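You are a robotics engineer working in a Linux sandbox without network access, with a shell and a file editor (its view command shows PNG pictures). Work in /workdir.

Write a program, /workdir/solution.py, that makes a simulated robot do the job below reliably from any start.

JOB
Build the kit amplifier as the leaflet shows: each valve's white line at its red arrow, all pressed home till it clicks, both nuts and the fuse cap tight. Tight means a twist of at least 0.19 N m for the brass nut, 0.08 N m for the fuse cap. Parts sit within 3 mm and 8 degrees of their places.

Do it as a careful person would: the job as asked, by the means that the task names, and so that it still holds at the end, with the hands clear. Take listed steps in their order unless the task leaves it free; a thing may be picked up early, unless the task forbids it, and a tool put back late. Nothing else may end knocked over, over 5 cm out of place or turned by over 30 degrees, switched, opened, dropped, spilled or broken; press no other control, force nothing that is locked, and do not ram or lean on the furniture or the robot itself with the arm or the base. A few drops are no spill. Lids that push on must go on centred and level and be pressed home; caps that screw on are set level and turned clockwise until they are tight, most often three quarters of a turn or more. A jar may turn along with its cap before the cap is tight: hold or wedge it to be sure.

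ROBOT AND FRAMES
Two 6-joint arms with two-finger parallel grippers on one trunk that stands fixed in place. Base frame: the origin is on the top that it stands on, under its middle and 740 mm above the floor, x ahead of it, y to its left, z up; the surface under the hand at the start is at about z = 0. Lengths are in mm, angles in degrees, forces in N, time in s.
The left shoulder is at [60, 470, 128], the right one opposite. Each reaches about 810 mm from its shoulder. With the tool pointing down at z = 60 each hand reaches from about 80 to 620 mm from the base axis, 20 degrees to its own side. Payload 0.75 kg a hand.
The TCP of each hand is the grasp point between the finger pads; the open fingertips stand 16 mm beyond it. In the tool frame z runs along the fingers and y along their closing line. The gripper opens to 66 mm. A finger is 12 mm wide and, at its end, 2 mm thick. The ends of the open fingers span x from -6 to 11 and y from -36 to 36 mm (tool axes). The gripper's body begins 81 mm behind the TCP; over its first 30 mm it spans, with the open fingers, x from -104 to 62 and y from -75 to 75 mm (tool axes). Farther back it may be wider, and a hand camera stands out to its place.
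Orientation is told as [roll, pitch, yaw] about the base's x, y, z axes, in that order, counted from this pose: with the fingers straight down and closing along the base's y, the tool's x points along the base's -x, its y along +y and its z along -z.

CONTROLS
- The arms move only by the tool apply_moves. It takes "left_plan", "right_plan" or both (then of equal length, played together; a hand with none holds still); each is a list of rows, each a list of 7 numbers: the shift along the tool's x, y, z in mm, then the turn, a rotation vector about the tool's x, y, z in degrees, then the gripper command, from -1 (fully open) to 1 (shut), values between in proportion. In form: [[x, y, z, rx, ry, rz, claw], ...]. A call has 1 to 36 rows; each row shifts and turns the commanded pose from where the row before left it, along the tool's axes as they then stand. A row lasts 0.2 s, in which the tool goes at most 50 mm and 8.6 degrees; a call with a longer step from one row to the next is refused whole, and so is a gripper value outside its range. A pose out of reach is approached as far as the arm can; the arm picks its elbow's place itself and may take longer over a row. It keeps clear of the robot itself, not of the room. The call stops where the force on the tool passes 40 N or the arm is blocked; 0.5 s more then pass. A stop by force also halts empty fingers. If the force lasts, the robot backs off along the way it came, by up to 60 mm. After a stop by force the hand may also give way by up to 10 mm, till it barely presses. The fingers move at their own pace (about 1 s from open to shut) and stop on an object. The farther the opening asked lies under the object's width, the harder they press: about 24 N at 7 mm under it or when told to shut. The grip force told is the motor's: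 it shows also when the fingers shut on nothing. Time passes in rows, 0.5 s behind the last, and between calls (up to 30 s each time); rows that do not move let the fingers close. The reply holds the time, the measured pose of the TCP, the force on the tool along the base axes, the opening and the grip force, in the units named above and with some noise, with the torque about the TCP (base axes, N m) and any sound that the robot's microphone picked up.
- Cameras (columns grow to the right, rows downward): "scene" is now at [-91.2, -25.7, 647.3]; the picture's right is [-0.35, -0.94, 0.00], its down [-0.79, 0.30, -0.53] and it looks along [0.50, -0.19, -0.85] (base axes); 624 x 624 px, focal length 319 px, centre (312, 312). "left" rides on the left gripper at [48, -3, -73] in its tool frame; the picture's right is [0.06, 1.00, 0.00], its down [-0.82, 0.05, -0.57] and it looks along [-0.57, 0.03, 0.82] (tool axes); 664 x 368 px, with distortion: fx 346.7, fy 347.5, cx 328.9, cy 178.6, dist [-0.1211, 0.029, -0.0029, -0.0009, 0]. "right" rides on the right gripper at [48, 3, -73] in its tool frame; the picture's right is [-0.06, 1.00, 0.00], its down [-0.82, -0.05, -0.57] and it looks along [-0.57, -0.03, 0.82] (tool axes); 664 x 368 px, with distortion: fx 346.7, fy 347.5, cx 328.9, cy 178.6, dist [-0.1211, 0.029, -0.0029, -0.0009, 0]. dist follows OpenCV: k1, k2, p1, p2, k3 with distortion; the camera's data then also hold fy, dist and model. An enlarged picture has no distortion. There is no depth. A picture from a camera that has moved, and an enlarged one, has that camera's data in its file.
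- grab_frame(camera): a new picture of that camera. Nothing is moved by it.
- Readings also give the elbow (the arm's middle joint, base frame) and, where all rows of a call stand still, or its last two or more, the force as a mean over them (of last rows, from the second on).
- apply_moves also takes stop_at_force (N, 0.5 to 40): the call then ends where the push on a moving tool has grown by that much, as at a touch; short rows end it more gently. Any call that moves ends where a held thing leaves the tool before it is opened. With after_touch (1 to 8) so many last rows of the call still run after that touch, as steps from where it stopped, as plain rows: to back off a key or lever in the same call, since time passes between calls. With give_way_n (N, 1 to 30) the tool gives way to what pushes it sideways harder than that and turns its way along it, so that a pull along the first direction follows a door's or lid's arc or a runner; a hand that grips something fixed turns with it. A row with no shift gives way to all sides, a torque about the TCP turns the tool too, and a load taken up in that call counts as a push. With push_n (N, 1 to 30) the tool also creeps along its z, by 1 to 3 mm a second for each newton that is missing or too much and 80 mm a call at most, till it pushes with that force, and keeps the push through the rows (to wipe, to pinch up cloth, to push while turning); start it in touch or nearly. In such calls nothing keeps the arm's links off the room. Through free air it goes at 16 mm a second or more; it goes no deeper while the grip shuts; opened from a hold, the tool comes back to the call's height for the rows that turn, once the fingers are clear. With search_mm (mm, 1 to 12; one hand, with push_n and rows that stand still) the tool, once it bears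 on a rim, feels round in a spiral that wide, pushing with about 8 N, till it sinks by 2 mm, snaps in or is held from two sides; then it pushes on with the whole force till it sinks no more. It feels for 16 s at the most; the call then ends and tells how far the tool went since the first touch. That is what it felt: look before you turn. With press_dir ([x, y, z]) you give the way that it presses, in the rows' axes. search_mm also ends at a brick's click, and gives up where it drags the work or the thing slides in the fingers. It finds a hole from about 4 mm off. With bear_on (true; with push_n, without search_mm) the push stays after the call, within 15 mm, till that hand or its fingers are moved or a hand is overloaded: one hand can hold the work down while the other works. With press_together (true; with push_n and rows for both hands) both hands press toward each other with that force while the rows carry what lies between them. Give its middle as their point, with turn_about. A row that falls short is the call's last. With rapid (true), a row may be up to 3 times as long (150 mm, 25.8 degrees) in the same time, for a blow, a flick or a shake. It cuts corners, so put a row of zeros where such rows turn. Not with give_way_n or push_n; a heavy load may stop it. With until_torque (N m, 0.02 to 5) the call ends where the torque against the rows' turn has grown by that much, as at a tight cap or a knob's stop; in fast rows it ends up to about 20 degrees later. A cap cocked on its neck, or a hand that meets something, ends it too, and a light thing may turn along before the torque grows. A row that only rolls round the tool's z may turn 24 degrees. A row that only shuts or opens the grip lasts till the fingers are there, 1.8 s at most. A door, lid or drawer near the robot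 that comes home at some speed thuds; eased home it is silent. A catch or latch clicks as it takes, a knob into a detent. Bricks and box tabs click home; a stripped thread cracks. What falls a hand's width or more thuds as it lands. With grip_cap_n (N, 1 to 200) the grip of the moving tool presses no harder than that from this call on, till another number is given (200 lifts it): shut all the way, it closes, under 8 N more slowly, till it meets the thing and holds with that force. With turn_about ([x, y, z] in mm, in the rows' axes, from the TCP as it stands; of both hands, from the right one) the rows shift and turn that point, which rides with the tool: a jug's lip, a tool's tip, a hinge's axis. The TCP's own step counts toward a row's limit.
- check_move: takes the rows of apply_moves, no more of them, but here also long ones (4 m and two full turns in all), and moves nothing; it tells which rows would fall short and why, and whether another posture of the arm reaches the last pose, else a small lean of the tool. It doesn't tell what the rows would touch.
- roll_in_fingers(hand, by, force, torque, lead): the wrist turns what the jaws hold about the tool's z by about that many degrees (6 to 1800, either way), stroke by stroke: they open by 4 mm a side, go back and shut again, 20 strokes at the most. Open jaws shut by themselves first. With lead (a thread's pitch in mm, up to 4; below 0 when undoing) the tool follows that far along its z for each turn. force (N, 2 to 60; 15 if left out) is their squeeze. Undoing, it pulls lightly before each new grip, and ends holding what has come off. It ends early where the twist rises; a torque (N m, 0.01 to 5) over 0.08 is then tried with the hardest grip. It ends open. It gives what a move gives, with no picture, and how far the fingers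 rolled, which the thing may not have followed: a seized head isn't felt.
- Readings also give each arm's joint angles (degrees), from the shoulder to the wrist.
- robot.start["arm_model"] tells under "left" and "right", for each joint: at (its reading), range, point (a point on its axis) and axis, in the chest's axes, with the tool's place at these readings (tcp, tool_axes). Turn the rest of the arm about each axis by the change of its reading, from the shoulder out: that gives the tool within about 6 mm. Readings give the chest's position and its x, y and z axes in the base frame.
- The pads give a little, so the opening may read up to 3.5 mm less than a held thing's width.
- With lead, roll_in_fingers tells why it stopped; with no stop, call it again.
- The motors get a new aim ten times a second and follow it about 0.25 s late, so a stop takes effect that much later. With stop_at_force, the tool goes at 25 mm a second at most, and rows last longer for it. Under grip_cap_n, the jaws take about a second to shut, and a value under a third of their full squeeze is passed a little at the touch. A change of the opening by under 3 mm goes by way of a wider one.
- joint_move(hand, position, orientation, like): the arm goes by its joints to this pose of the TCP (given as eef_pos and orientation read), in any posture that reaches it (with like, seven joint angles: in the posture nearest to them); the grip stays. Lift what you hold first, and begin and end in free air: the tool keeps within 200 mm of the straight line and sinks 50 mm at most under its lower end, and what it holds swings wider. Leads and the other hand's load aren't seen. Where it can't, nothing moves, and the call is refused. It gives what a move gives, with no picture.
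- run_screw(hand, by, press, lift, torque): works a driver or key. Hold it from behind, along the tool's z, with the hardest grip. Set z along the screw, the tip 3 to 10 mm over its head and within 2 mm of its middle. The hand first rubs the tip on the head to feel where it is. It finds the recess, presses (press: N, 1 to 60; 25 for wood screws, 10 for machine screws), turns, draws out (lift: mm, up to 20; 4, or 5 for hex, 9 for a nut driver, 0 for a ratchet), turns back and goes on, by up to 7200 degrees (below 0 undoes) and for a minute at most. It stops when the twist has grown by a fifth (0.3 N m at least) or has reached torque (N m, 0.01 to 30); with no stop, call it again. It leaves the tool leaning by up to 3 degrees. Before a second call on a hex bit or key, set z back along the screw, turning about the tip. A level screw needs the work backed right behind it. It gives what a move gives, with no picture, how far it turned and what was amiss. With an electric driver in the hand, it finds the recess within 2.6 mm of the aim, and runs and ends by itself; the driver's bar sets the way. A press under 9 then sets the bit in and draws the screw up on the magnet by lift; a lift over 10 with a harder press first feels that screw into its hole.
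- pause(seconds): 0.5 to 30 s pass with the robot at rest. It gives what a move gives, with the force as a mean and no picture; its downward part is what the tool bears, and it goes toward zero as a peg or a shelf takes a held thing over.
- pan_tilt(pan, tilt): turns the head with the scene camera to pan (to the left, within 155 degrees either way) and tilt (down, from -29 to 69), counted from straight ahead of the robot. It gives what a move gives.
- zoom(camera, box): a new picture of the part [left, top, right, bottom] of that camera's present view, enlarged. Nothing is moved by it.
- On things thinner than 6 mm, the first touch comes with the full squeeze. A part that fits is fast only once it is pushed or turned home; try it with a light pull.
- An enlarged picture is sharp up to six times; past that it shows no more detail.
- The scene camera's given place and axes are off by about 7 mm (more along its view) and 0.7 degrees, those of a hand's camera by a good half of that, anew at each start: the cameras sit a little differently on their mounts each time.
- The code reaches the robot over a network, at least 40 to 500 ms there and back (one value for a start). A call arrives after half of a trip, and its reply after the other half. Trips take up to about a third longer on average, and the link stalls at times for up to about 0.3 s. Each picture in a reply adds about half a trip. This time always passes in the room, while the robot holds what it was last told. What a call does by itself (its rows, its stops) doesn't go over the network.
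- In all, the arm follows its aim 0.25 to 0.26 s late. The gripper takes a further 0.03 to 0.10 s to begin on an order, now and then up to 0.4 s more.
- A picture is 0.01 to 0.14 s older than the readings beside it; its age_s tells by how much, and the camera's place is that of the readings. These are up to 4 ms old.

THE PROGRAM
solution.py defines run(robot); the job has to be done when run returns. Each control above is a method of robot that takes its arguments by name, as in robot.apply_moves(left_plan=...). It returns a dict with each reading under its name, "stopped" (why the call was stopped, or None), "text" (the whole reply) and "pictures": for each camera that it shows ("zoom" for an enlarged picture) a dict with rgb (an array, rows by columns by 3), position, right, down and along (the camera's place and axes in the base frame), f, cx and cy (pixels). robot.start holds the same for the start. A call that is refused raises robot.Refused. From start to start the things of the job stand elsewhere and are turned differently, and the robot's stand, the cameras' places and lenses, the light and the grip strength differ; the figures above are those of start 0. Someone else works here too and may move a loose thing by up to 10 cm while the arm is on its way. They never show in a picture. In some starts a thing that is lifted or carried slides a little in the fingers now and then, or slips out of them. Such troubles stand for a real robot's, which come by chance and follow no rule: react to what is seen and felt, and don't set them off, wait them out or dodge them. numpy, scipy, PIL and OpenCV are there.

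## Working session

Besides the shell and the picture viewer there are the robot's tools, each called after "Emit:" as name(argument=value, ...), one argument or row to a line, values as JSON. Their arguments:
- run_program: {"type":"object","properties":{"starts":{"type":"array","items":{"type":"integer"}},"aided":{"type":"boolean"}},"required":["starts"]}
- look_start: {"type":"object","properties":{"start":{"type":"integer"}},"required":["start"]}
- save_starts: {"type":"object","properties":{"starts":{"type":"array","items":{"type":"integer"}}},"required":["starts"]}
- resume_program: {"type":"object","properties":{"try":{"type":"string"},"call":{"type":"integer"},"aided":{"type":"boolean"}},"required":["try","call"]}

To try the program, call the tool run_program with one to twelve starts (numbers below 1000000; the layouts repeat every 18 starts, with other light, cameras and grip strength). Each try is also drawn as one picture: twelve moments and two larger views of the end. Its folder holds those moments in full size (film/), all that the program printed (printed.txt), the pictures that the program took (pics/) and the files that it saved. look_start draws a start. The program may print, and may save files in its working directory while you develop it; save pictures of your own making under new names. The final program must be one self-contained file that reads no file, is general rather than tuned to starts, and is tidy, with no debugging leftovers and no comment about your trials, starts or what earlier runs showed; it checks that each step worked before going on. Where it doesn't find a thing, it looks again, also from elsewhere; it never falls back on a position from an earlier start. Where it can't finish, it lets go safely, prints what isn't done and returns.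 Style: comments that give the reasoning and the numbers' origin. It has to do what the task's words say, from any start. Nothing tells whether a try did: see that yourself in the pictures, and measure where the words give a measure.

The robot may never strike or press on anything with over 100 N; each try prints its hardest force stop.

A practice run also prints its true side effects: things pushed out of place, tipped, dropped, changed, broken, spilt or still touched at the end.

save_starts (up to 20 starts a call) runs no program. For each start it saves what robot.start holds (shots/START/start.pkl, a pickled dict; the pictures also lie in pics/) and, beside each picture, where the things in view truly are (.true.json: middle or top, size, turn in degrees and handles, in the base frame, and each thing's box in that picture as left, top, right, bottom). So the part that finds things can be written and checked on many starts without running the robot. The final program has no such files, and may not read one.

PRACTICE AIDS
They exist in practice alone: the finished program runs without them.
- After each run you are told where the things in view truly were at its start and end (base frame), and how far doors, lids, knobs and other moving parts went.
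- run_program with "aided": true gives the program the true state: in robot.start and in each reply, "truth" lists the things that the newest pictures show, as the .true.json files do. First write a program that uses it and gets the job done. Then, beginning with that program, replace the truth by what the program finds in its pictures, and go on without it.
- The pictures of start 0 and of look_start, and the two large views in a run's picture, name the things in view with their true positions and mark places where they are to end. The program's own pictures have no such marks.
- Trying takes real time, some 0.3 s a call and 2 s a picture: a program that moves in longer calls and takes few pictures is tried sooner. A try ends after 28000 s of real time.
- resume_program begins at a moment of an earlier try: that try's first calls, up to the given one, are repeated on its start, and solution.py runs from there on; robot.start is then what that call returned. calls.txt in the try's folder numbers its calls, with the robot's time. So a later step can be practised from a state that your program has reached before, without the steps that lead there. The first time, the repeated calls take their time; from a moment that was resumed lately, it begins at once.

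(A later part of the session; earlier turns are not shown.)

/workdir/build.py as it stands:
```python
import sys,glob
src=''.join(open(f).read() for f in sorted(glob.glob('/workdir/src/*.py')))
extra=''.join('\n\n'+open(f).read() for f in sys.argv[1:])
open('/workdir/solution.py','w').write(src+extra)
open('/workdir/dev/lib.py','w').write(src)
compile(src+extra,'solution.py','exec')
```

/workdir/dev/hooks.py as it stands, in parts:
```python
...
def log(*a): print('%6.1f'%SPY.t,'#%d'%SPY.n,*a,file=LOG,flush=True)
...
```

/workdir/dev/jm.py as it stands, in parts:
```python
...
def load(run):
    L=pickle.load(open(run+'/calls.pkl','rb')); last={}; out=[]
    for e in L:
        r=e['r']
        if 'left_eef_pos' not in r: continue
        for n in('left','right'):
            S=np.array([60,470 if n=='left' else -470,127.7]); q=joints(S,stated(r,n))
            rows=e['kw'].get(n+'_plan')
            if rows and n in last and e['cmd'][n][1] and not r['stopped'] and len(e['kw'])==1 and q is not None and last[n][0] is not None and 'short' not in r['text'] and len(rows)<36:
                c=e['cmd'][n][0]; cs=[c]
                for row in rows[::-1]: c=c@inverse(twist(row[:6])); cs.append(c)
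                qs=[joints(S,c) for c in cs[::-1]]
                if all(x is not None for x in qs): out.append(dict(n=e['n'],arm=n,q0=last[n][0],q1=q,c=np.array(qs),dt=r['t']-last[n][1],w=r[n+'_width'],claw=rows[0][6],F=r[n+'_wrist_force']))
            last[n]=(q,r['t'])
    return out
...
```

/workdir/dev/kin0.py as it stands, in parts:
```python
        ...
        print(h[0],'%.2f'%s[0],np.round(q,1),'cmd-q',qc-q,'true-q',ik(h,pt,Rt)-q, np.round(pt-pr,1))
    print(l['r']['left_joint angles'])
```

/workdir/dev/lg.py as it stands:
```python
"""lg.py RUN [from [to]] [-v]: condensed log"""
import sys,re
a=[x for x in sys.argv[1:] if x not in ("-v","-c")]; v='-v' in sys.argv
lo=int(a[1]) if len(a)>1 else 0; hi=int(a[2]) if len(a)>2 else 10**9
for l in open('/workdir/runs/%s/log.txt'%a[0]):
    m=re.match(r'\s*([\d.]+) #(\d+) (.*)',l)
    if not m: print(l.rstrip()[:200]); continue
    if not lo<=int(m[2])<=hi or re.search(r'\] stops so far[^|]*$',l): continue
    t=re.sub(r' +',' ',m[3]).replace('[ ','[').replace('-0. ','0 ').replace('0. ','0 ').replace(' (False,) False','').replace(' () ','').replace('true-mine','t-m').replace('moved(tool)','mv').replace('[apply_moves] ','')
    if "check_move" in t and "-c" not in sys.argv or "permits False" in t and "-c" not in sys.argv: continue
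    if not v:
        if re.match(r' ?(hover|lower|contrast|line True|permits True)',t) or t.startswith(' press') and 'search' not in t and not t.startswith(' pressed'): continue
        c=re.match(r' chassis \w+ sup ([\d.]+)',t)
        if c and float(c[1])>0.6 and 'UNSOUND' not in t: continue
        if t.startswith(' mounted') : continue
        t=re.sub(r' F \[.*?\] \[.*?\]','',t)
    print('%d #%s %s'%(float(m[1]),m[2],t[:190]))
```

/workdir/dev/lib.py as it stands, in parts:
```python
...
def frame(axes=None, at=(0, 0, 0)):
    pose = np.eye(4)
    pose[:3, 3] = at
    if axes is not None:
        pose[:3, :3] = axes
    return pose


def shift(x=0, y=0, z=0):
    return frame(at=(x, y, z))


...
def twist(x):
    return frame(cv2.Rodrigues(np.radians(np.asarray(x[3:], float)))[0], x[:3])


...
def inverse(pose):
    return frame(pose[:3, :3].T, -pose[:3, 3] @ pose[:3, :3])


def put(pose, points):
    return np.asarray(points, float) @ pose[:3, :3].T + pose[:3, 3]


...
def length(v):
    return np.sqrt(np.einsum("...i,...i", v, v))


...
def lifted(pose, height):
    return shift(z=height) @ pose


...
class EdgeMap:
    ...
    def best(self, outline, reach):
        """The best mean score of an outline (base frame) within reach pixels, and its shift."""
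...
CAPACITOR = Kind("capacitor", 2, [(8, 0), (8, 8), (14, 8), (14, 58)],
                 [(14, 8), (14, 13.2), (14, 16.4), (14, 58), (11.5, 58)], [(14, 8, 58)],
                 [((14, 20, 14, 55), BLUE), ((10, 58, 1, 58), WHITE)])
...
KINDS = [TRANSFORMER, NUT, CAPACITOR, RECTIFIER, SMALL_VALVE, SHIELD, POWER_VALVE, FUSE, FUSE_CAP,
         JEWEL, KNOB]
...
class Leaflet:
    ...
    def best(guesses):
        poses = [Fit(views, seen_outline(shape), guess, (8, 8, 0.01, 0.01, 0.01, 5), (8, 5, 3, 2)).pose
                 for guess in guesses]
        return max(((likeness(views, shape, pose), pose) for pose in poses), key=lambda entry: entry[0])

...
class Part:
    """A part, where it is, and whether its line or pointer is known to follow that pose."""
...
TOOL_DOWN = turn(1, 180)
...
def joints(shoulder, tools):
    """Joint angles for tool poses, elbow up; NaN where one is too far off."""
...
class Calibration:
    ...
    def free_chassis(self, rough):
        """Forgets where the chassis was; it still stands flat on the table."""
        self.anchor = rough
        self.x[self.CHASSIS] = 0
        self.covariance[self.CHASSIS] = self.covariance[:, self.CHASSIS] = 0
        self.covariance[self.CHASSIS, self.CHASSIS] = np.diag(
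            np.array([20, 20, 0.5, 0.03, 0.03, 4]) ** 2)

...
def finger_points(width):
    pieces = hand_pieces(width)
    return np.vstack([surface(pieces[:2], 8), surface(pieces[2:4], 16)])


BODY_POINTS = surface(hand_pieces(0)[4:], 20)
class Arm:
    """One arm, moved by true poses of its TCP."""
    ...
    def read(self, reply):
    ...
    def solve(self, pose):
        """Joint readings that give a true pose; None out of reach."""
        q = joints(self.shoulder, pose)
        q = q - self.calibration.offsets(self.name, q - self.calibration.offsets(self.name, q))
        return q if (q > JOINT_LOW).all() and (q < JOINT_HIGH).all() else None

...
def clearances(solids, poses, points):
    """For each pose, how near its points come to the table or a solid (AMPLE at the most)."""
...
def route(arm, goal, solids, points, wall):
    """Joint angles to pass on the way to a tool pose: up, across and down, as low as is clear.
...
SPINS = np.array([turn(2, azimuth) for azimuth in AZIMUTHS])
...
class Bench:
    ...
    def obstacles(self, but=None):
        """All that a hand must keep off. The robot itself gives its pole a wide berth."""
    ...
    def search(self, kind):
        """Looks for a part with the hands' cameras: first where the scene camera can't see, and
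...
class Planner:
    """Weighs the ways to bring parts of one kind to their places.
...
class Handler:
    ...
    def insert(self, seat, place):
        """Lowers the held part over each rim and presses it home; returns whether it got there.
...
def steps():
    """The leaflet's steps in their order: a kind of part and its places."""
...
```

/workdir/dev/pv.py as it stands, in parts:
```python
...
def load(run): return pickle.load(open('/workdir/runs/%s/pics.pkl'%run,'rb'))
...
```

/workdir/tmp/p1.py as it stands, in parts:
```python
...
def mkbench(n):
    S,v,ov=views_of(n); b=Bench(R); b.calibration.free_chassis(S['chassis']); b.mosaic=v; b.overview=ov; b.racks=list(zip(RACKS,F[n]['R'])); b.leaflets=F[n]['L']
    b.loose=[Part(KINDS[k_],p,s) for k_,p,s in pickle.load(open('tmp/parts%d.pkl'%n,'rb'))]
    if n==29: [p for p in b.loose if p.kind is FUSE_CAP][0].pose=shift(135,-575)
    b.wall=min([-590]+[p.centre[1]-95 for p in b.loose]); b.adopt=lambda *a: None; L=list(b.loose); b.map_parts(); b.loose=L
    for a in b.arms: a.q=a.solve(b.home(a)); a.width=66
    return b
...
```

```bash
cd /workdir && cat runs/020_start48/printed.txt | uniq -c; python3 dev/lg.py 020_start48 0 2000 | grep -v "stroke from" | cut -c1-190 | tail -52 | head -40
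```

```text
      8 capacitor: no clear way
      3 left hand: no clear way
      1 Not done: capacitor
      1 Not done: rectifier valve
      1 Not done: small valve
      1 Not done: valve shield
      1 Not done: power valve
      1 Not done: fuse
      1 Not done: fuse cap
      1 Not done: lamp lens
      1 Not done: pointer knob
      1 real 2365 cpu 111 sim 993 calls 523
583 #303  look check_hold 0.70 mv [-2.6 -0.5 -0.2] turn 0.7 w 22.9 t-m [-0.3 1. -0.4] yaw -10 tilt 0 z [15.0, 28.0]
594 #309 PICK brass nut right at [135.2 -6.1 6.5] lean 0 tilt 0 open 43.0 score 0.82
608 #312  look locate 0.73 mv [0.4 -0.6 0 ] turn 0.0 w 43.3 t-m [-1.3 0.9 0.6] yaw -9 tilt 0 z [0.0, 13.0]
617 #318 MOUNT brass nut [113. 58.]
622 #320  look check_hold 0.72 mv [0.2 0.5 0.2] turn 0.3 w 23.5 t-m [1.2 0.8 -1.6] yaw -10 tilt 1 z [115.0, 128.0]
634 #327  inserted True [] tool lean 0
639 #332  look confirm 0.74 mv [0.4 0.1 -0.3] turn 0.7 w 43.4 t-m [0.3 0 0.4] yaw 168 tilt 0 z [100.0, 113.0]
639 #332 TIGHTEN brass nut right span 280 open 43.0 tilt 0
871 #474 PICK capacitor right at [390.9 -32.1 29. ] lean 0 tilt 0 open 46.0 score 0.90
881 #476  look locate 0.74 mv [-0.6 0 0 ] turn 0.0 w 46.0 t-m [-1.6 0.1 0.2] yaw 77 tilt 0 z [0.0, 58.0]
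899 #487 MOUNT capacitor [-53. 62.]
906 #489  look check_hold 0.73 mv [-0.2 0.5 0.1] turn 0.1 w 26.4 t-m [0 0.5 -1.1] yaw 77 tilt 1 z [68.0, 127.0]
926 #495  the right tool went since the first touch: [-1.7, -2.5, -7.4] | heard: snap | stopped in row 2 (right hand): it sank and bears again, or is held from two sides
926 #495  press 8 {'search_mm': 5} [0.1 -0.2 1.4 -1.9 -0.7 -0.5] w 26.4 unsynced
926 #495  inserted True ['snap'] tool lean 2
930 #500  look confirm 0.81 mv [0 0.8 -0.1] turn 1.3 w 46.4 t-m [0.5 -0.4 1.4] yaw 27 tilt 2 z [51.0, 110.0]
930 #500 PICK capacitor left at [111.8 252. 29. ] lean 0 tilt 0 open 46.0 score 0.92
945 #503  look locate 0.83 mv [2.2 -0.8 0 ] turn 0.0 w 46.1 t-m [-2.5 -2.6 0.1] yaw -77 tilt 0 z [0.0, 58.0]
959 #512 SET DOWN [135. -5. 0.]
959 #512 TROUBLE no clear way ['route', 'travel', 'set_down', 'deliver', 'advance']
959 #512 RECOVER
963 #513 SET DOWN [135. -5. 0.]
963 #513 TROUBLE no clear way ['route', 'travel', 'set_down', 'empty', 'recover']
963 #513 RECOVER
966 #514 SET DOWN [135. -5. 0.]
966 #514 TROUBLE no clear way ['route', 'travel', 'set_down', 'empty', 'recover']
966 #514 RECOVER
970 #515 SET DOWN [135. -5. 0.]
970 #515 TROUBLE no clear way ['route', 'travel', 'set_down', 'empty', 'recover']
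970 #515 RECOVER
973 #516 SET DOWN [135. -5. 0.]
973 #516 TROUBLE no clear way ['route', 'travel', 'set_down', 'empty', 'recover']
973 #516 RECOVER
977 #517 SET DOWN [135. -5. 0.]
977 #517 TROUBLE no clear way ['route', 'travel', 'set_down', 'empty', 'recover']
977 #517 RECOVER
980 #518 SET DOWN [135. -5. 0.]
980 #518 TROUBLE no clear way ['route', 'travel', 'set_down', 'empty', 'recover']
980 #518 RECOVER
983 #519 SET DOWN [135. -5. 0.]
```

```bash
cd /workdir && python3 dev/lg.py 020_start47 805 885 -v | cut -c1-200 | head -50; python3 - <<'E'
import pickle,numpy as np
np.set_printoptions(precision=1,suppress=True,linewidth=200)
L=pickle.load(open('runs/020_start47/calls.pkl','rb'))
for c in L:
    if 811<c['n']<=819 or 838<c['n']<=846:
        r=c['r']
        if 'right_eef_pos' in r and c['name']!='grab_frame': print(c['n'],c['name'],c['by'][:3],len(c['kw'].get('right_plan',[])),r['right_eef_pos'],r['right_orientation'],r['right_wrist_force'],r['right_width'],r['right_gripper_force'],r.get('heard'))
E
```

```text
1524 #805  hover(3) [-0.1 -0.6 11.6 -0.1 0 0.1] F [1.9, 4.6, -0.1] [-0.06, 0.01, -0.02] w 26.4 
1527 #806  lower 1 [0.3 -0.4 0.9 -0.1 -0.1 0 ] F [1.6, 2.9, -1.4] [0.04, -0.04, 0.0] w 26.4 
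1529 #807  heard: snap
1529 #807  lower -2 [-0.2 -0.1 -0.7 -0.2 0 0.1] F [0.1, 1.5, 2.0] [-0.08, 0.07, 0.02] w 26.4 
1529 #807  inserted True ['snap'] tool lean 0
1532 #810  chassis right sup 0.81 hits 114 [-0.1 -0.1 -0.2 0 0.1 0 ]
1532 #811  look confirm 0.40 mv [0.1 0.2 0.8] turn 0.6 w 45.6 t-m [0.4 0.5 0.8] yaw -74 tilt 0 z [50.0, 98.0]
1532 #811  mounted t-m [0.6 0.6 0 ] yaw -74 tilt 0 z [50.0, 98.0] likeness 0.38
1532 #811 PRESS HOME small valve right
1534 #813  chassis right sup 0.84 hits 119 [-0.4 0.1 -0.1 0 0 0 ]
1543 #818  press 10 F [-0.52, -0.73, 10.9] [-0.2, 0.17, -0.04] w 0.0 unsynced
1545 #819  heard: pop
1545 #819  pressed 0.1 ['pop']
1545 #819 PRESS HOME capacitor right
1548 #822  chassis right sup 0.83 hits 86 [0.6 0.2 0.2 0.1 0 -0.1]
1556 #826  press 10 F [-0.13, 0.19, 10.37] [-0.21, 0.14, -0.01] w 0.0 unsynced
1558 #827  pressed -0.1 []
1558 #827 PRESS HOME rectifier valve right
1561 #830  chassis right sup 0.81 hits 29 [0.3 0 0 0 0 0.1]
1573 #837  press 10 F [-0.81, 0.83, 10.34] [-0.19, 0.06, -0.1] w 0.0 unsynced
1575 #838  pressed 0.1 []
1575 #838 PRESS HOME small valve right
1578 #841  chassis right sup 0.85 hits 30 [-0.3 0.2 -0.1 0 0 -0.1]
1584 #844  heard: snap
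1586 #845  press 10 F [-0.15, 0.02, 9.59] [-0.19, 0.15, 0.0] w 0.0 unsynced
1588 #846  heard: pop
1588 #846  pressed 0.1 ['snap', 'pop']
1588 #846 PRESS HOME small valve right
1591 #849  chassis right sup 0.78 hits 35 [-0.1 0.2 -0.2 0 0 -0.2]
1601 #854  heard: pop
1601 #854  press 10 F [-0.55, -0.19, 10.76] [0.04, 0.06, -0.06] w 0.0 unsynced
1603 #855  pressed 0.2 ['pop']
1603 #855 PRESS HOME capacitor right
1607 #858  chassis right sup 0.95 hits 40 [0.5 0.4 0.1 0 0 -0.1]
1619 #865  press 10 F [-0.83, -1.49, 11.85] [0.02, 0.12, 0.05] w 0.0 unsynced
1621 #866  pressed 0.3 []
1621 #866 PRESS HOME rectifier valve right
1624 #869  chassis right sup 0.90 hits 31 [0.2 -0.1 0 0 0 0.1]
1630 #872  press 10 F [-0.57, -0.32, 10.56] [-0.16, 0.17, -0.05] w 0.0 unsynced
1632 #873  pressed 0.0 []
1632 #873 PRESS HOME small valve right
1636 #876  chassis right sup 0.86 hits 27 [-0.1 0.3 -0.1 0 0 -0.1]
1644 #880  heard: snap
1646 #881  press 10 F [0.28, 0.66, 10.46] [-0.23, 0.2, 0.01] w 0.0 unsynced
1648 #882  pressed -0.1 ['snap']
1648 #882 PRESS HOME small valve right
1651 #885  chassis right sup 0.89 hits 39 [-0.1 0.2 -0.1 0 0 -0.2]
812 apply_moves ['send', 'play', 'follow'] 4 [225.4, -88.5, 140.0] [3.9, -2.3, -76.3] [-0.6, -1.1, -1.5] 45.6 0.1 None
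814 apply_moves ['send', 'play', 'follow'] 5 [226.8, -87.7, 138.2] [4.1, -2.4, -76.2] [-0.1, 3.0, 0.3] 0.0 20.2 None
815 apply_moves ['send', 'play', 'follow'] 3 [226.0, -89.4, 136.4] [4.0, -2.6, -76.2] [0.7, 0.4, -0.9] 0.0 20.4 None
816 apply_moves ['send', 'play', 'follow'] 3 [226.3, -88.4, 136.9] [4.1, -2.3, -76.2] [1.9, 2.8, 0.4] 0.0 21.3 None
817 apply_moves ['send', 'play', 'follow'] 8 [226.1, -88.5, 123.6] [4.0, -2.3, -76.0] [0.3, 0.2, 1.1] 0.0 20.8 None
818 apply_moves ['send', 'press', '_'] 6 [226.0, -88.5, 123.6] [4.3, -1.9, -76.0] [-1.5, -1.6, 12.4] 0.0 21.1 None
819 apply_moves ['send', 'rise', 'press_home'] 7 [225.5, -90.2, 133.6] [3.6, -3.0, -76.2] [-0.9, -1.6, -2.0] 0.0 20.6 pop
839 joint_move ['sync', 'travel', 'press_home'] 0 [161.3, -119.1, 182.1] [3.9, -2.6, -66.2] [-0.4, 0.5, -0.4] 0.0 21.4 None
840 apply_moves ['send', 'play', 'follow'] 8 [225.5, -87.8, 141.6] [3.6, -3.2, -66.4] [0.2, 3.3, 0.0] 0.0 21.4 None
842 apply_moves ['send', 'play', 'follow'] 6 [225.2, -88.7, 138.1] [3.6, -3.2, -66.4] [-0.8, 2.0, 0.0] 0.0 21.3 None
843 apply_moves ['send', 'play', 'follow'] 3 [226.3, -89.1, 138.1] [3.6, -3.2, -66.5] [0.1, 2.9, 0.4] 0.0 20.7 None
844 apply_moves ['send', 'play', 'follow'] 9 [226.0, -88.7, 123.5] [3.5, -3.2, -66.1] [1.3, 2.6, 0.8] 0.0 20.5 snap
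845 apply_moves ['send', 'press', '_'] 6 [226.3, -88.1, 123.7] [4.2, -2.5, -66.0] [0.1, -0.8, 13.3] 0.0 20.7 None
846 apply_moves ['send', 'rise', 'press_home'] 7 [226.1, -89.6, 133.5] [3.3, -3.4, -66.2] [-0.7, -2.6, -1.7] 0.0 20.4 pop
```

```bash
cd /workdir && ls runs | tail -28 | tr '\n' ' '; python3 - <<'E'
import re,glob
for f in sorted(glob.glob('runs/01[5-9]*/log.txt')+glob.glob('runs/020*/log.txt')):
    cur=None
    for l in open(f):
        m=re.match(r'\s*([\d.]+) #(\d+) (.*)',l)
        if not m: continue
        t=m[3].strip()
        if t.startswith('MOUNT'): cur=[f[5:16],m[2],t[6:14]]; 
        elif cur:
            if t.startswith('look check_hold'):
                x=re.search(r'true-mine (\[.*?\]).*tilt (\d+)',t); cur.append('|'+(re.sub(' +',' ',x[1]) if x else ''))
            elif t.startswith('hover'):
                x=re.search(r'\[(.*?)\]',t); v=[float(a) for a in x[1].split()]; cur.append('h(%.1f,%.1f)'%(v[0],v[1]))
            elif t.startswith('lower') or t.startswith('press '):
                x=re.search(r'\[(.*?)\]',t)
                try:
                    v=[float(a) for a in x[1].split()]; cur.append(('S' if 'search' in t else t[0])+'(%.1f,%.1f,%.1f)'%tuple(v[:3]))
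                except: pass
            elif 'heard' in t: cur.append(re.search(r'heard: (\w+)',t)[1])
            elif t.startswith('inserted'):
                cur.append(t.split()[1][0]+' lean'+t.split()[-1]); 
                if not cur[2].startswith(('brass','transf')): print(' '.join(cur)[:210])
                cur=cur[:3] if 'False' in t else None
E
```

```text
013_start27 013_start28 013_start29 013_start30 013_start31 013_start32 013_start33 014_start34 014_start35 015_start10 015_start13 015_start14 015_start9 016_start9 017_start10 017_start13 017_start14 017_start9 018_start13 018_start17 018_start4 018_start9 019_start13 019_start4 020_start45 020_start46 020_start47 020_start48 015_start10 48 capacito |[ 1.5 -1.6 -1.8] h(-0.6,1.2) l(-0.7,0.5,9.0) snap S(1.9,-1.2,3.6) |[ 1.4 -2.3 -1. ] T lean13
015_start10 88 capacito |[ 0. 0.7 -0.8] h(0.4,-0.3) l(-0.2,-0.0,5.2) l(-0.2,0.0,2.6) snap p(-0.0,-0.2,0.5) |[-0.5 0.9 -0.5] T lean1
015_start10 121 rectifie |[1.6 0.9 5.1] h(-0.0,-0.1) l(-0.5,0.9,5.6) l(-2.1,2.2,5.5) p(-2.7,2.6,5.5) p(-4.4,3.8,5.3) |[1.2 0.5 5.3] F lean2
015_start10 121 rectifie |[1.3 0.9 5.1] h(0.1,-0.4) l(-0.2,-0.2,4.0) l(-0.5,-0.2,-2.1) snap p(-0.3,-0.3,-4.7) |[1.7 1.7 5.1] T lean2
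015_start10 184 power va |[-0.1 1.4 -0.2] h(-0.6,0.5) l(-0.9,0.1,3.2) snap l(-0.8,0.5,0.8) |[-0.2 1.1 0.2] T lean0
015_start10 241 power va |[ 0.6 -0.5 -1.2] h(0.1,0.3) l(0.3,-0.2,3.2) snap l(-0.5,-0.3,2.0) |[ 0.7 -0.2 -0.9] T lean0
015_start13 50 small va |[0.3 0.5 0. ] h(-0.1,-0.2) l(-0.0,-0.3,1.5) l(-0.2,-0.5,1.0) snap p(-0.3,-0.1,0.2) |[0.8 0.7 0.7] T lean1
015_start13 78 small va |[-0.9 0.3 1.2] h(1.8,-0.7) l(0.1,0.1,3.3) snap l(-0.1,0.1,-0.2) |[-0.7 -0.2 1.3] T lean0
015_start13 99 valve sh |[ 0.2 -0.6 0.9] h(-0.4,-0.0) l(-1.0,-0.1,52.0) pop h(-1.0,0.5) l(0.2,-0.2,3.2) snap l(-0.1,0.2,-0.4) |[ 0.2 -0.6 1.2] T lean0
015_start13 126 valve sh |[-0.4 0. 1. ] h(-0.0,0.3) l(1.0,1.0,52.2) h(0.3,0.0) l(-0.3,-0.4,2.4) snap l(-0.1,-0.2,-1.6) |[-0. 0.6 1. ] T lean12
017_start10 47 fuse [11 |[0.1 0.9 0.6] h(0.2,0.2) l(0.5,0.5,6.8) l(0.2,0.3,0.0) p(0.3,0.2,0.0) |[-1.2 -1. 0.5] T lean1
017_start13 49 small va |[0.4 0. 0.9] h(-0.1,0.1) l(0.0,0.0,1.8) snap l(-0.1,-0.1,-0.0) T lean0
017_start13 76 small va |[-0.6 0.5 1. ] h(-0.1,-0.4) l(-0.2,-0.2,0.7) snap l(-0.1,-0.4,-0.5) T lean0
017_start13 94 valve sh |[ 0.4 -1. 1. ] h(-1.6,1.6) l(0.0,-0.3,54.2) h(0.4,-0.4) l(-0.4,0.2,2.2) snap l(-0.4,0.2,-0.9) T lean0
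017_start13 140 valve sh |[-0.3 0.2 1.4] h(0.2,-0.3) l(0.7,0.3,51.5) h(-0.6,1.3) l(-1.6,0.1,6.6) pop S(-2.4,-2.2,-1.3) T lean13
017_start13 196 lamp len | h(-1.2,-0.7) l(2.7,0.6,7.7) snap S(0.3,0.7,-0.6) T lean15
017_start13 223 pointer  |[0.3 0.9 0. ] h(-0.6,-0.1) l(0.3,0.0,3.3) snap l(0.8,0.0,0.5) T lean1
017_start13 245 pointer  |[ -1.3 59.7 -22.7] h(-0.4,-1.5) l(0.2,0.6,8.6) snap S(0.7,0.9,-0.5) T lean14
017_start14 45 fuse [11 |[ 0.2 0.7 -0.1] h(-0.7,-0.0) l(-0.6,1.5,6.3) l(-0.9,-0.2,4.3) p(-0.9,-0.2,4.4) p(-0.8,-0.4,4.4) p(-0.7,-0.5,4.3) |[-1.8 -1.2 -3.8] F lean1
017_start14 45 fuse [11 |[ 1.6 2.6 -4.2] h(-1.3,-0.2) l(-0.3,-1.5,7.5) l(-0.2,-1.3,0.5) p(-0.3,-1.6,0.4) |[-2.9 -2.5 0.3] T lean1
018_start13 45 fuse [11 h(-0.4,-0.9) l(0.0,0.1,6.9) l(-0.1,0.5,-1.4) p(-0.6,1.9,-1.3) T lean1
018_start13 67 fuse cap |[-0.5 -0.6 1.8] h(-0.0,-0.5) l(-0.9,-0.3,16.6) h(-0.9,0.2) l(-1.6,1.1,4.8) S(0.5,0.6,-0.4) p(0.4,0.7,-0.4) T lean2
018_start17 46 fuse [11 h(-0.2,-0.4) l(0.3,-0.0,9.0) l(-0.5,-0.5,0.1) p(-1.1,-0.9,0.0) T lean1
018_start17 64 fuse cap |[1.2 1.9 0.1] h(0.2,0.5) l(-0.4,0.2,19.0) h(0.5,0.3) l(-0.7,0.1,5.6) S(0.2,0.3,0.8) p(0.1,0.3,0.7) T lean1
020_start47 453 capacito |[ 0.5 -0.2 -0.5] h(-0.8,-0.3) l(1.3,-1.4,8.1) snap S(-0.7,-0.3,-0.4) T lean13
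020_start47 492 capacito |[ 0.4 0.5 -1.5] h(-0.3,0.3) l(0.8,-1.5,9.3) S(3.0,4.7,3.6) p(3.0,4.6,3.6) snap S(0.3,-1.0,-1.0) T lean11
020_start47 524 rectifie |[-0.3 -0.7 0.8] h(0.0,-0.2) l(-0.0,0.7,3.3) snap l(0.1,0.5,-0.0) T lean0
020_start47 552 small va |[0.2 1. 1.1] h(-0.4,0.2) l(2.4,-1.6,6.6) snap S(0.2,0.3,-0.5) T lean1
020_start47 612 small va |[0.7 0.3 1.5] h(0.2,0.3) l(3.3,-0.9,6.7) S(5.6,4.5,0.4) p(5.7,4.4,0.3) S(13.5,12.1,-2.2) p(17.1,14.5,-4.2) F lean2
020_start47 612 small va |[ 5. -3.7 4.9] h(-0.4,0.4) l(0.4,0.4,-0.3) l(0.2,-0.6,-2.0) p(3.9,-2.2,-3.4) S(-3.3,-10.3,-10.6) p(1.5,-10.6,-13.6) F lean2
020_start47 612 small va |[ 5.9 -3.7 5.3] h(0.5,-0.1) l(-0.0,-0.1,0.2) l(0.5,-0.7,-1.1) p(4.0,-8.8,-11.5) p(4.3,-10.3,-13.0) S(-9.7,-12.1,-14.5) p(-10.0,-12.5,-15.0) F lean3
020_start47 612 small va |[ 7.6 -5.4 6. ] h(0.2,0.3) l(-1.3,-0.0,-0.3) l(0.5,-0.6,-1.6) p(2.2,-3.9,-10.6) p(1.9,-6.9,-12.4) S(-6.5,-14.4,-16.0) p(-5.9,-14.5,-17.5) F lean3
020_start47 739 small va |[-0.3 0.8 0.6] h(-0.2,0.1) snap l(0.2,-0.5,0.4) T lean1
020_start47 759 valve sh |[0.4 0.5 0.1] h(0.1,0.2) l(-0.1,0.1,51.5) h(-0.2,0.5) l(-0.2,0.3,0.8) snap l(-0.2,0.7,0.4) T lean0
020_start47 795 valve sh |[0.4 0.9 0.4] h(0.1,0.6) l(0.3,0.9,49.9) h(-0.1,-0.6) l(0.3,-0.4,0.9) snap l(-0.2,-0.1,-0.7) T lean0
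020_start47 965 power va |[-0.1 -0.1 0.7] h(-0.4,0.3) l(-0.4,0.8,2.8) snap l(0.1,0.6,-0.1) T lean0
020_start47 996 power va |[-0.4 0.5 1.6] h(0.5,-0.2) l(3.5,-1.3,9.5) snap S(1.8,-0.2,-1.0) T lean2
020_start47 1018 fuse [11 h(-0.4,-0.3) l(1.0,1.4,5.6) l(0.7,0.7,-1.3) p(0.5,0.1,-1.4) T lean0
020_start48 487 capacito |[-0. 0.5 -1.1] h(-0.0,-0.2) l(0.2,-2.2,8.7) snap S(0.1,-0.2,1.4) T lean2
```

```bash
cd /workdir && cat > dev/cj.py <<'E'
"""cj.py RUN FROM TO [arm]: commanded against read joints"""
import sys,pickle,numpy as np
sys.path.insert(0,'/workdir/dev')
from lib import *
np.set_printoptions(precision=2,suppress=True,linewidth=200)
def track(run,name='right'):
    L=pickle.load(open('/workdir/runs/%s/calls.pkl'%run,'rb'))
    S=np.array([60,470 if name=='left' else -470,128.]); cmd=None
    for c in L:
        r=c['r']; kw=c['kw']
        if c['name']=='joint_move' and kw['hand']==name:
            cmd=frame(Rotation.from_euler('xyz',kw['orientation'],degrees=True).as_matrix(),kw['position'])@TOOL_DOWN
        elif c['name']=='apply_moves' and name+'_plan' in kw:
            if cmd is not None:
                for row in kw[name+'_plan']: cmd=cmd@twist(np.array(row[:6]))
            if r['stopped'] or 'push_n' in kw: cmd=None
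        else: continue
        st=frame(Rotation.from_euler('xyz',r[name+'_orientation'],degrees=True).as_matrix(),r[name+'_eef_pos'])@TOOL_DOWN
        yield c,st,joints(S,st),None if cmd is None else joints(S,cmd)
if __name__=='__main__':
    name=sys.argv[4] if len(sys.argv)>4 else 'right'
    last=None
    for c,st,q,qc in track(sys.argv[1],name):
        if int(sys.argv[2])<=c['n']<=int(sys.argv[3]):
            by=[b for b in c['by'] if b not in('send','play','follow','_','line')][0]
            print(c['n'],by[:7],len(c['kw'].get(name+'_plan',[])),st[:3,3].round(1),'dq',(q-last[0]).round(2) if last else q.round(0),'dcmd',(qc-last[1]).round(2) if last and qc is not None and last[1] is not None else '','F',c['r'][name+'_wrist_force'])
            last=q,qc
E
python3 build.py >/dev/null; python3 dev/cj.py 020_start47 553 559; python3 dev/cj.py 020_start47 613 620;  python3 dev/cj.py 020_start47 997 1004
```

```text
553 travel 26 [226.1 -85.8 115.7] dq [69. 14. 94. -5. 72. 39.] dcmd  F [2.1, 6.2, -0.3]
556 lower 4 [225.  -91.6 105.3] dq [-0.38 -0.    2.07  0.47 -1.43  0.07] dcmd [-0.21  0.38  1.26  0.35 -1.08 -0.32] F [0.2, 1.1, -1.1]
557 settle 3 [225.7 -90.1 106. ] dq [-0.02  0.15 -0.37  0.02  0.06 -0.24] dcmd [-0.03  0.02 -0.12  0.04 -0.16 -0.05] F [0.0, -0.6, -0.9]
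558 settle 3 [225.8 -89.7 106.1] dq [ 0.04  0.02 -0.04 -0.07 -0.05  0.06] dcmd [-0.01  0.05 -0.1   0.02  0.06 -0.24] F [-2.1, -0.6, -1.3]
559 lower 10 [227.2 -87.3 101.8] dq [ 0.07  0.34  0.39 -0.32 -1.4   0.17] dcmd [ 0.16  0.85  0.92 -0.28 -1.59  0.41] F [0.6, 0.1, 3.1]
613 travel 36 [ 222.8 -157.8  111.7] dq [ 65.   2. 110.  -5.  67. -69.] dcmd  F [0.5, 0.8, 3.2]
614 travel 2 [ 222.7 -158.7  111.1] dq [-0.03  0.02  0.09 -0.03  0.09 -0.11] dcmd [-0.   -0.68 -0.43  0.    0.39  0.  ] F [0.5, 1.6, -1.8]
617 lower 4 [ 222.2 -160.5  106. ] dq [ 0.06  0.08  0.97 -0.24 -1.   -0.17] dcmd [ 0.11  0.32  0.75 -0.31 -0.93  0.12] F [0.7, 0.9, -2.0]
618 settle 3 [ 222.4 -159.8  106.6] dq [ 0.04  0.03 -0.16 -0.03  0.05  0.14] dcmd [-0.09  0.06 -0.04  0.02 -0.03  0.  ] F [-0.6, 0.2, -1.6]
619 lower 10 [ 223.2 -157.2  101.2] dq [ 0.04  0.36  0.68 -0.04 -1.9  -0.05] dcmd [ 0.09  0.92  1.13 -0.15 -1.94 -0.  ] F [-0.7, 0.8, 6.4]
620 press 2 [ 218.2 -153.6   95. ] dq [ 1.11  1.27 -0.32 -0.25  0.09  1.37] dcmd  F [1.0, -0.5, 3.4]
997 travel 34 [235.7 -23.6 135. ] dq [  70.   25.   73.   -5.   82. -115.] dcmd  F [0.4, 1.5, -0.4]
1000 lower 4 [234.4 -23.7 128.4] dq [ 0.12  0.03  1.23  0.03 -1.33  0.22] dcmd [ 0.2   0.04  1.34 -0.19 -1.35  0.36] F [0.3, 0.0, -2.2]
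1001 settle 3 [234.3 -25.  126.7] dq [-0.02  0.02  0.3  -0.04 -0.02 -0.09] dcmd [ 0.01  0.02  0.03  0.02  0.02 -0.04] F [-0.3, -1.9, -1.9]
1002 settle 3 [234.8 -23.4 129.2] dq [ 0.06 -0.03 -0.43 -0.14  0.05 -0.04] dcmd [ 0.02 -0.01 -0.06 -0.04 -0.02 -0.09] F [-1.0, -0.1, -1.0]
1003 settle 3 [233.9 -23.5 127.3] dq [ 0.15 -0.    0.38 -0.14 -0.34 -0.09] dcmd [ 0.08  0.03  0.03 -0.14  0.05 -0.04] F [1.0, 0.5, -1.0]
1004 lower 10 [234.7 -21.3 123.1] dq [ 0.02  0.07  0.72 -0.08 -1.57  0.31] dcmd [ 0.02  0.39  1.53 -0.08 -1.96  0.3 ] F [0.2, 0.2, 1.8]
```

```bash
cd /workdir && python3 dev/cj.py 020_start47 454 463; python3 dev/cj.py 020_start47 493 501;  python3 dev/cj.py 020_start48 488 494; python3 dev/cj.py 017_start13 197 204; python3 dev/cj.py 017_start13 246 253
```

```text
493 travel 30 [ 153.9 -172.8  112.6] dq [ 71.   2. 111.   2.  77.  27.] dcmd  F [-2.0, -2.0, -2.3]
496 lower 4 [ 154.  -172.1  107.6] dq [-0.    0.27  0.66  0.05 -1.28 -0.03] dcmd [ 0.04  0.28  0.77  0.1  -1.19 -0.  ] F [0.7, 1.7, -0.6]
497 settle 3 [ 153.5 -173.5  106.4] dq [ 0.   -0.02  0.31  0.   -0.06 -0.02] dcmd [-0.   -0.    0.06  0.    0.02 -0.04] F [0.9, -1.1, -1.6]
498 settle 3 [ 154.2 -171.3  107.3] dq [ 0.01  0.04 -0.3   0.   -0.19  0.04] dcmd [-0.   -0.04  0.01  0.   -0.06 -0.02] F [1.4, 3.1, -0.4]
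499 settle 3 [ 153.4 -173.5  106.5] dq [ 0.01 -0.35  0.6   0.   -0.26 -0.  ] dcmd [ 0.01 -0.14  0.23 -0.   -0.19  0.04] F [-0.9, -0.6, -1.6]
500 lower 9 [ 153.3 -171.9  104.2] dq [-0.01  0.09  0.31  0.2  -0.94  0.04] dcmd [-0.    1.07  0.98  0.06 -1.84 -0.24] F [-0.9, -2.8, 13.7]
501 press 2 [ 147.9 -175.    98.6] dq [ 0.97 -0.02  1.25 -0.32 -0.75  1.88] dcmd  F [0.2, -13.5, 10.8]
488 travel 29 [ 276.5 -229.7  115.3] dq [ 48.  -2. 115.   0.  68. -84.] dcmd  F [2.2, 2.1, -0.4]
491 lower 4 [ 274.4 -231.6  109.2] dq [ 0.01  0.4   0.81  0.07 -0.51 -0.42] dcmd [-0.11  0.3   0.85  0.02 -0.83 -0.23] F [0.1, -0.1, -0.5]
492 settle 3 [ 275.6 -230.8  109.8] dq [-0.05  0.02 -0.15 -0.03 -0.17 -0.03] dcmd [ 0.02  0.11 -0.16 -0.04  0.16  0.02] F [0.2, -0.5, -0.2]
493 settle 3 [ 274.9 -231.5  109. ] dq [ 0.01 -0.11  0.3   0.   -0.19  0.01] dcmd [ 0.02 -0.11  0.16 -0.03 -0.17 -0.03] F [1.1, 0.6, -0.8]
494 lower 10 [ 275.8 -230.5  105.9] dq [-0.02 -0.01  0.66  0.03 -1.45 -0.03] dcmd [-0.05  0.8   1.34  0.07 -2.26 -0.11] F [-3.6, -3.6, 12.1]
197 travel 27 [232.4  71.8  87.4] dq [ 72.  40.  56.   2.  75. 158.] dcmd  F [-2.8, -5.1, -2.2]
200 lower 3 [231.6  73.5  84. ] dq [ 0.15 -0.4   1.49 -0.03 -2.07  0.05] dcmd [-0.03 -0.34  1.52  0.06 -1.44  0.02] F [1.3, 5.3, -0.6]
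201 settle 3 [230.6  70.6  80.3] dq [-0.01 -0.27  1.16  0.05 -0.44 -0.06] dcmd [ 0.05 -0.28  0.58 -0.03 -0.25 -0.02] F [1.6, 6.6, -1.6]
202 settle 3 [230.7  71.3  84.4] dq [-0.01 -0.32 -0.18  0.06  0.08  0.  ] dcmd [-0.01 -0.23  0.27  0.05 -0.44 -0.06] F [1.7, 6.5, -0.4]
203 settle 3 [230.2  68.6  80.4] dq [-0.04 -0.09  0.87  0.01 -0.24 -0.08] dcmd [-0.02  0.05 -0.08  0.06  0.08  0.  ] F [-1.9, -1.7, -2.0]
204 settle 3 [230.4  69.7  83.4] dq [ 0.02 -0.02 -0.52 -0.03  0.32  0.05] dcmd [-0.   -0.07  0.24  0.01 -0.24 -0.08] F [-2.3, -5.0, -2.5]
```

```bash
cd /workdir && cat tmp/p1.py; cat dev/pv.py; sed -n 1,25p src/30_chassis.py; cat tmp/ed.py; grep -n "class Solid" -A42 src/10_geometry.py
```

```text
import sys; sys.path[:0]=['dev','tmp']
from data import *
np.set_printoptions(precision=0)
F=pickle.load(open('tmp/furn.pkl','rb'))
class R: start=pickle.load(open('shots/0/start.pkl','rb'))
def mkbench(n):
    S,v,ov=views_of(n); b=Bench(R); b.calibration.free_chassis(S['chassis']); b.mosaic=v; b.overview=ov; b.racks=list(zip(RACKS,F[n]['R'])); b.leaflets=F[n]['L']
    b.loose=[Part(KINDS[k_],p,s) for k_,p,s in pickle.load(open('tmp/parts%d.pkl'%n,'rb'))]
    if n==29: [p for p in b.loose if p.kind is FUSE_CAP][0].pose=shift(135,-575)
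    b.wall=min([-590]+[p.centre[1]-95 for p in b.loose]); b.adopt=lambda *a: None; L=list(b.loose); b.map_parts(); b.loose=L
    for a in b.arms: a.q=a.solve(b.home(a)); a.width=66
    return b
def goto(b,a,T):
    pts=[BODY_POINTS,finger_points(a.width)]+([put(a.hold,a.load.kind.points)] if a.load else [])
    try: a.q=route(a,T,b.obstacles(a.load),np.vstack(pts),b.wall)[-1]
    except Trouble as e: a.q=a.solve(T) if a.solve(T) is not None else a.q; return '!'+str(e)
    return ''
tl=lambda T: round(angle(T[:3,2],-EZ))
if __name__=='__main__':
  rng=np.random.default_rng(0)
  for n in map(int,sys.argv[1:]):
    b=mkbench(n); t0=time.time(); out=[]; relays=0
    for kind,places in [(s.kind,s.places) for s in steps()]:
        while places:
            pl=Planner(b,kind); parts=[p for p in b.loose if p.kind is kind]
            part,place,way=pl.choose(parts,places); places.remove(place); txt=''; tot=way[0]
            for hop in range(5):
                if np.isinf(way[0]): txt+=' STUCK'; break
                _,a,G,op,_=way; T=part.pose@G
                for o in b.arms:
                    if o is not a and length(o.pose[:3,3]-b.home(o)[:3,3])>60: txt+=goto(b,o,b.home(o))
                a.width=op; txt+=goto(b,a,backed(T,standoff(kind,G)))+' %s^%d/%d'%(a.name[0],tl(T),(op-girth(kind,G))/2)
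                if kind in KEYED and not part.marked: y=turn(2,rng.uniform(0,360)); part.pose=part.pose@y; G=inverse(y)@G; part.marked=True
                a.load,a.hold,a.width=part,inverse(G),girth(kind,G); a.q=a.reach(lifted(T,25)); pl=Planner(b,kind); way=pl.best(part,place,[a])
                if np.isinf(way[0]): txt+=' STUCK2'; a.load=None; break
                spot=way[4]
                if spot is None:
                    c=pl.at_place(a,place,(SPINS@G)[None],part)[0][0]; k=0 if kind in KEYED else c.argmin(); T=b.chassis@place.seat@SPINS[k]@G
                    txt+=goto(b,a,lifted(T,place.rims[0]+10))+' in %d c%.1f'%(tl(T),c[k]); a.load=None; a.q=a.reach(backed(T,standoff(kind,G))); break
                T=spot@G; txt+=goto(b,a,lifted(T,15))+' v%d@%d,%d'%(tl(T),*spot[:2,3]); part.pose=spot; part.laid_out=not part.upright; a.load=None; a.q=a.reach(backed(T,standoff(kind,G))); relays+=1
                way=Planner(b,kind).best(part,place,b.arms)
            b.loose.remove(part); part.seat=place.seat; b.mounted.append(part)
            if tot>7 or '!' in txt or 'STUCK' in txt or hop>1: out.append('%s %.0f:%s'%(kind.name,tot,txt))
    print(n,'%.0fs'%(time.time()-t0),'relays',relays,' | '.join(out),flush=True)
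"""pv.py RUN n n n : montage of logged pictures with the fits drawn"""
import sys; sys.path[:0]=['/workdir/dev']
from data import *
def load(run): return pickle.load(open('/workdir/runs/%s/pics.pkl'%run,'rb'))
def pview(p):
    pic=dict(p['p']); pic['rgb']=cv2.imdecode(pic['png'],1); v=mkview(pic,p['cam'],p['pose'])
    for name,(pose,w) in p['tool'].items():
        if p['cam'] in('scene',name):
            for h in hand_pieces(w)[:None if p['cam']=='scene' else 4]: v.cover(put(pose,corners(h)))
    return v
def render(p,dots=True):
    v=pview(p); img=v.rgb.copy()
    if dots:
        cs,_=cv2.findContours(v.covered,cv2.RETR_LIST,cv2.CHAIN_APPROX_SIMPLE); cv2.drawContours(img,cs,-1,(0,120,255),1)
        if 'seen' in p:
            k=KINDS[p['kind']]
            for pose,col in((p['guess'],(255,0,255)),(p['seen'],(0,255,0))):
                px,_=in_picture(v,moved(pose,k.outline(put(inverse(pose),v.eye))))
                for q in px[v.shows(px,0)]: cv2.circle(img,tuple(map(int,q.round())),1,col,-1)
        else: img=draw(v,moved(p['chassis'],chassis_outline(put(inverse(p['chassis']),v.eye))),img)
    cv2.putText(img,'%d %s'%(p['n'],p['tag']),(5,15),0,.5,(255,255,0),1); return img
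if __name__=='__main__':
    P=load(sys.argv[1]); dots=not os.environ.get('RAW'); ims=[render([p for p in P if p['n']==int(n)][-1],dots) for n in sys.argv[2:]]
    mont(ims,'/workdir/tmp/v.png',min(len(ims),int(os.environ.get('COLS',2))),float(os.environ.get('SC',1)))


# ---------------------------------------------------------------------------------------------
# The chassis. Its frame lies on the table under its middle, x along it, y toward the back row.
# All sizes of the kit were measured in camera pictures taken from several sides.
# ---------------------------------------------------------------------------------------------

PLATE = 50.0
STUDS = [(-113, 58), (113, 58)]
CAPACITOR_SOCKETS = [(-53, 62), (53, 62)]
RECTIFIER_SOCKET = (0, 56)
POWER_SOCKETS = [(-100, -12), (100, -12)]
SMALL_SOCKETS = [(-35, -8), (35, -8)]
SHAFTS = [(-30, -66), (30, -66)]
LAMP, FUSE_HOLDER = (-115, -68), (115, -68)

# Sockets: place, outer radius, height, radius of the hole, distance of the red arrow's tip.
SOCKETS = ([(at, 14.75, 8.7, 8.4, None) for at in CAPACITOR_SOCKETS]
           + [(at, 17.9, 10.7, 9.5, 21.1) for at in POWER_SOCKETS + [RECTIFIER_SOCKET]]
           + [(at, 11.4, 7.7, 6.0, 14.5) for at in SMALL_SOCKETS])


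def flat_marks():
    """Edges of the chassis that look the same from every side."""
    edges = [arc(*LAMP, 51.5, 9.5, 16), arc(*LAMP, 61, 4.6, 12),
def sub(p,a,b):
    s=open(p).read(); assert s.count(a)==1,(p,a,s.count(a)); open(p,'w').write(s.replace(a,b))
def span(p,a,b,new):
    s=open(p).read(); i=s.index(a); j=s.index(b,i) if b else len(s); open(p,'w').write(s[:i]+new+s[j:])
G,ED,CH,P,FU,FI,A,R,B,PL,H,J=['/workdir/src/%s.py'%n for n in '10_geometry 20_edges 30_chassis 35_parts 37_furniture 38_finding 40_arm 50_room 60_bench 70_plan 75_handling 80_job'.split()]
96:class Solid:
97-    """A box (half its length and width) or a drum (its radius) on the xy plane of a pose."""
98-
99-    def __init__(self, pose, height, radius=0.0, half=(0, 0)):
100-        self.centred = pose @ shift(z=height / 2)
101-        self.back = inverse(self.centred)
102-        self.half, self.radius = np.array([*half, height / 2]), radius
103-        extent = abs(pose[:3, :3]) @ self.half + radius * length(pose[:3, :2])
104-        middle = put(pose, height / 2 * EZ)
105-        self.low, self.high = middle - extent, middle + extent
106-
107-    def corners(self):
108-        rim = arc(0, 0, 0, 1, 24)[:, :3] * self.radius + np.sign(arc(0, 0, 0, 1, 24)[:, :3]) * self.half
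109-        return put(self.centred, np.vstack([rim - self.half * EZ, rim + self.half * EZ]))
110-
111-    def gap(self, points):
112-        """How far points lie outside; below zero within."""
113-        out = abs(put(self.back, points)) - self.half
114-        side = length(np.maximum(out[:, :2], 0)) + np.minimum(out[:, :2].max(1), 0) - self.radius
115-        out = np.stack([side, out[:, 2]], 1)
116-        return length(np.maximum(out, 0)) + np.minimum(out.max(1), 0)
117-
118-    def hides(self, points, eye):
119-        start = put(self.back, points)
120-        way = put(self.back, eye) - start + 1e-9
121-        size = self.half + (self.radius, self.radius, 0)
122-        ends = (-size - start) / way, (size - start) / way
123-        enters = np.maximum(np.minimum(*ends).max(1), 0)
124-        leaves = np.minimum(np.maximum(*ends).min(1), 1)
125-        if not self.radius:
126-            return enters < leaves
127-        nearest = -(start * way)[:, :2].sum(1) / (way[:, :2] ** 2).sum(1)
128-        nearest = start + np.clip(nearest, enters, leaves)[:, None] * way
129-        return (enters < leaves) & (length(nearest[:, :2]) < self.radius)
130-
131-
132-def unhidden(rows, eye, solids):
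133-    """The rows whose first three numbers are a point that no solid hides."""
134-    for solid in solids:
135-        rows = rows[~solid.hides(rows[:, :3], eye)]
136-    return rows
```

```bash
cd /workdir && cat > tmp/r1.py <<'E'
import sys; sys.path[:0]=['dev','tmp']
from p1 import *
from pv import load
import lib
np.set_printoptions(precision=0,suppress=True,linewidth=200)
Arm.permits=lambda a,*p: True
P=load('020_start48'); p=[x for x in P if x['n']==503][-1]
b=mkbench(30); b.calibration.free_chassis(p['chassis'])
b.loose=[Part(KINDS[k],pose) for k,pose,m in p['parts']]
a=b.arms[0]; part=min(b.loose,key=lambda x:length(x.centre-(111,252,29)))
L=pickle.load(open('runs/020_start48/calls.pkl','rb')); r=[c for c in L if c['n']==512][0]['r']; print(r['left_joint angles'],r['left_eef_pos'],r['left_orientation'])
a.read(r); a.load=part; T=a.pose; a.hold=inverse(T)@shift(*T[:2,3],T[2,3]-46)
way=Planner(b,CAPACITOR).best(part,steps()[2].places[1],[a]); print(way[0],way[4])
goal=lifted(way[4],15)@inverse(a.hold); print(a.q,a.solve(goal))
pts=np.vstack([BODY_POINTS,finger_points(a.width),put(a.hold,CAPACITOR.points)])
try: print(np.array(route(a,goal,b.obstacles(part),pts,b.wall)))
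except Trouble as e: print(e)
for k in range(0,36,3):
    goal=shift(135,-5,15)@SPINS[k]@inverse(a.hold); q=a.solve(goal)
    if q is None: continue
    try: route(a,goal,b.obstacles(part),pts,b.wall); e='ok'
    except Trouble as e_: e=e_
    print(k,q,clearances(b.obstacles(part),[goal],pts),e)
E
python3 tmp/r1.py
```

```text
[76.3, -16.3, 0.0, 139.3, -0.6, 59.0, -72.9] [113.4, 259.0, 69.7] [-1.8, 1.0, -149.5]
3.009704252026447 [[  1.  -0.   0. 135.]
 [  0.   1.   0.  -5.]
 [  0.   0.   1.   0.]
 [  0.   0.   0.   1.]]
[-76. -16. 139.   1.  59.  73.] [-81.  30.  78.  -0.  74.  59.]
[[-76. -19. 136.   0.  65.  73.]
 [-76. -22. 133.   0.  71.  73.]
 [-76. -23. 129.   0.  76.  73.]
 [-76. -25. 125.   0.  81.  73.]
 [-76. -25. 121.   0.  86.  73.]
 [-76. -26. 117.   0.  91.  73.]
 [-76. -25. 112.   0.  96.  73.]
 [-76. -25. 108.   0.  99.  73.]
 [-81.  32.  37.  -0. 113.  58.]
 [-81.  29.  47.  -0. 106.  58.]
 [-81.  27.  54.  -0. 101.  58.]
 [-81.  27.  60.  -0.  95.  58.]
 [-81.  27.  65.  -0.  90.  58.]
 [-81.  27.  69.  -0.  86.  58.]
 [-81.  28.  73.  -0.  82.  58.]
 [-81.  29.  76.  -0.  77.  59.]
 [-81.  30.  78.  -0.  74.  59.]]
0 [-81.  30.  78.   0.  73.  68.] [15.] no clear way
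3 [-81.  30.  78.  -1.  73.  39.] [15.] ok
6 [-80.  30.  79.  -2.  72.  10.] [15.] ok
9 [-80.  29.  80.  -2.  71. -20.] [15.] ok
12 [-80.  29.  81.  -2.  69. -50.] [15.] ok
15 [-81.  28.  82.  -1.  68. -81.] [15.] ok
18 [ -81.   28.   83.   -0.   68. -111.] [15.] ok
21 [ -81.   28.   83.    1.   68. -142.] [15.] ok
27 [-82.  29.  81.   2.  70. 157.] [15.] ok
30 [-82.  30.  80.   2.  72. 127.] [4.] ok
33 [-82.  30.  79.   1.  73.  98.] [-5.] ok
```

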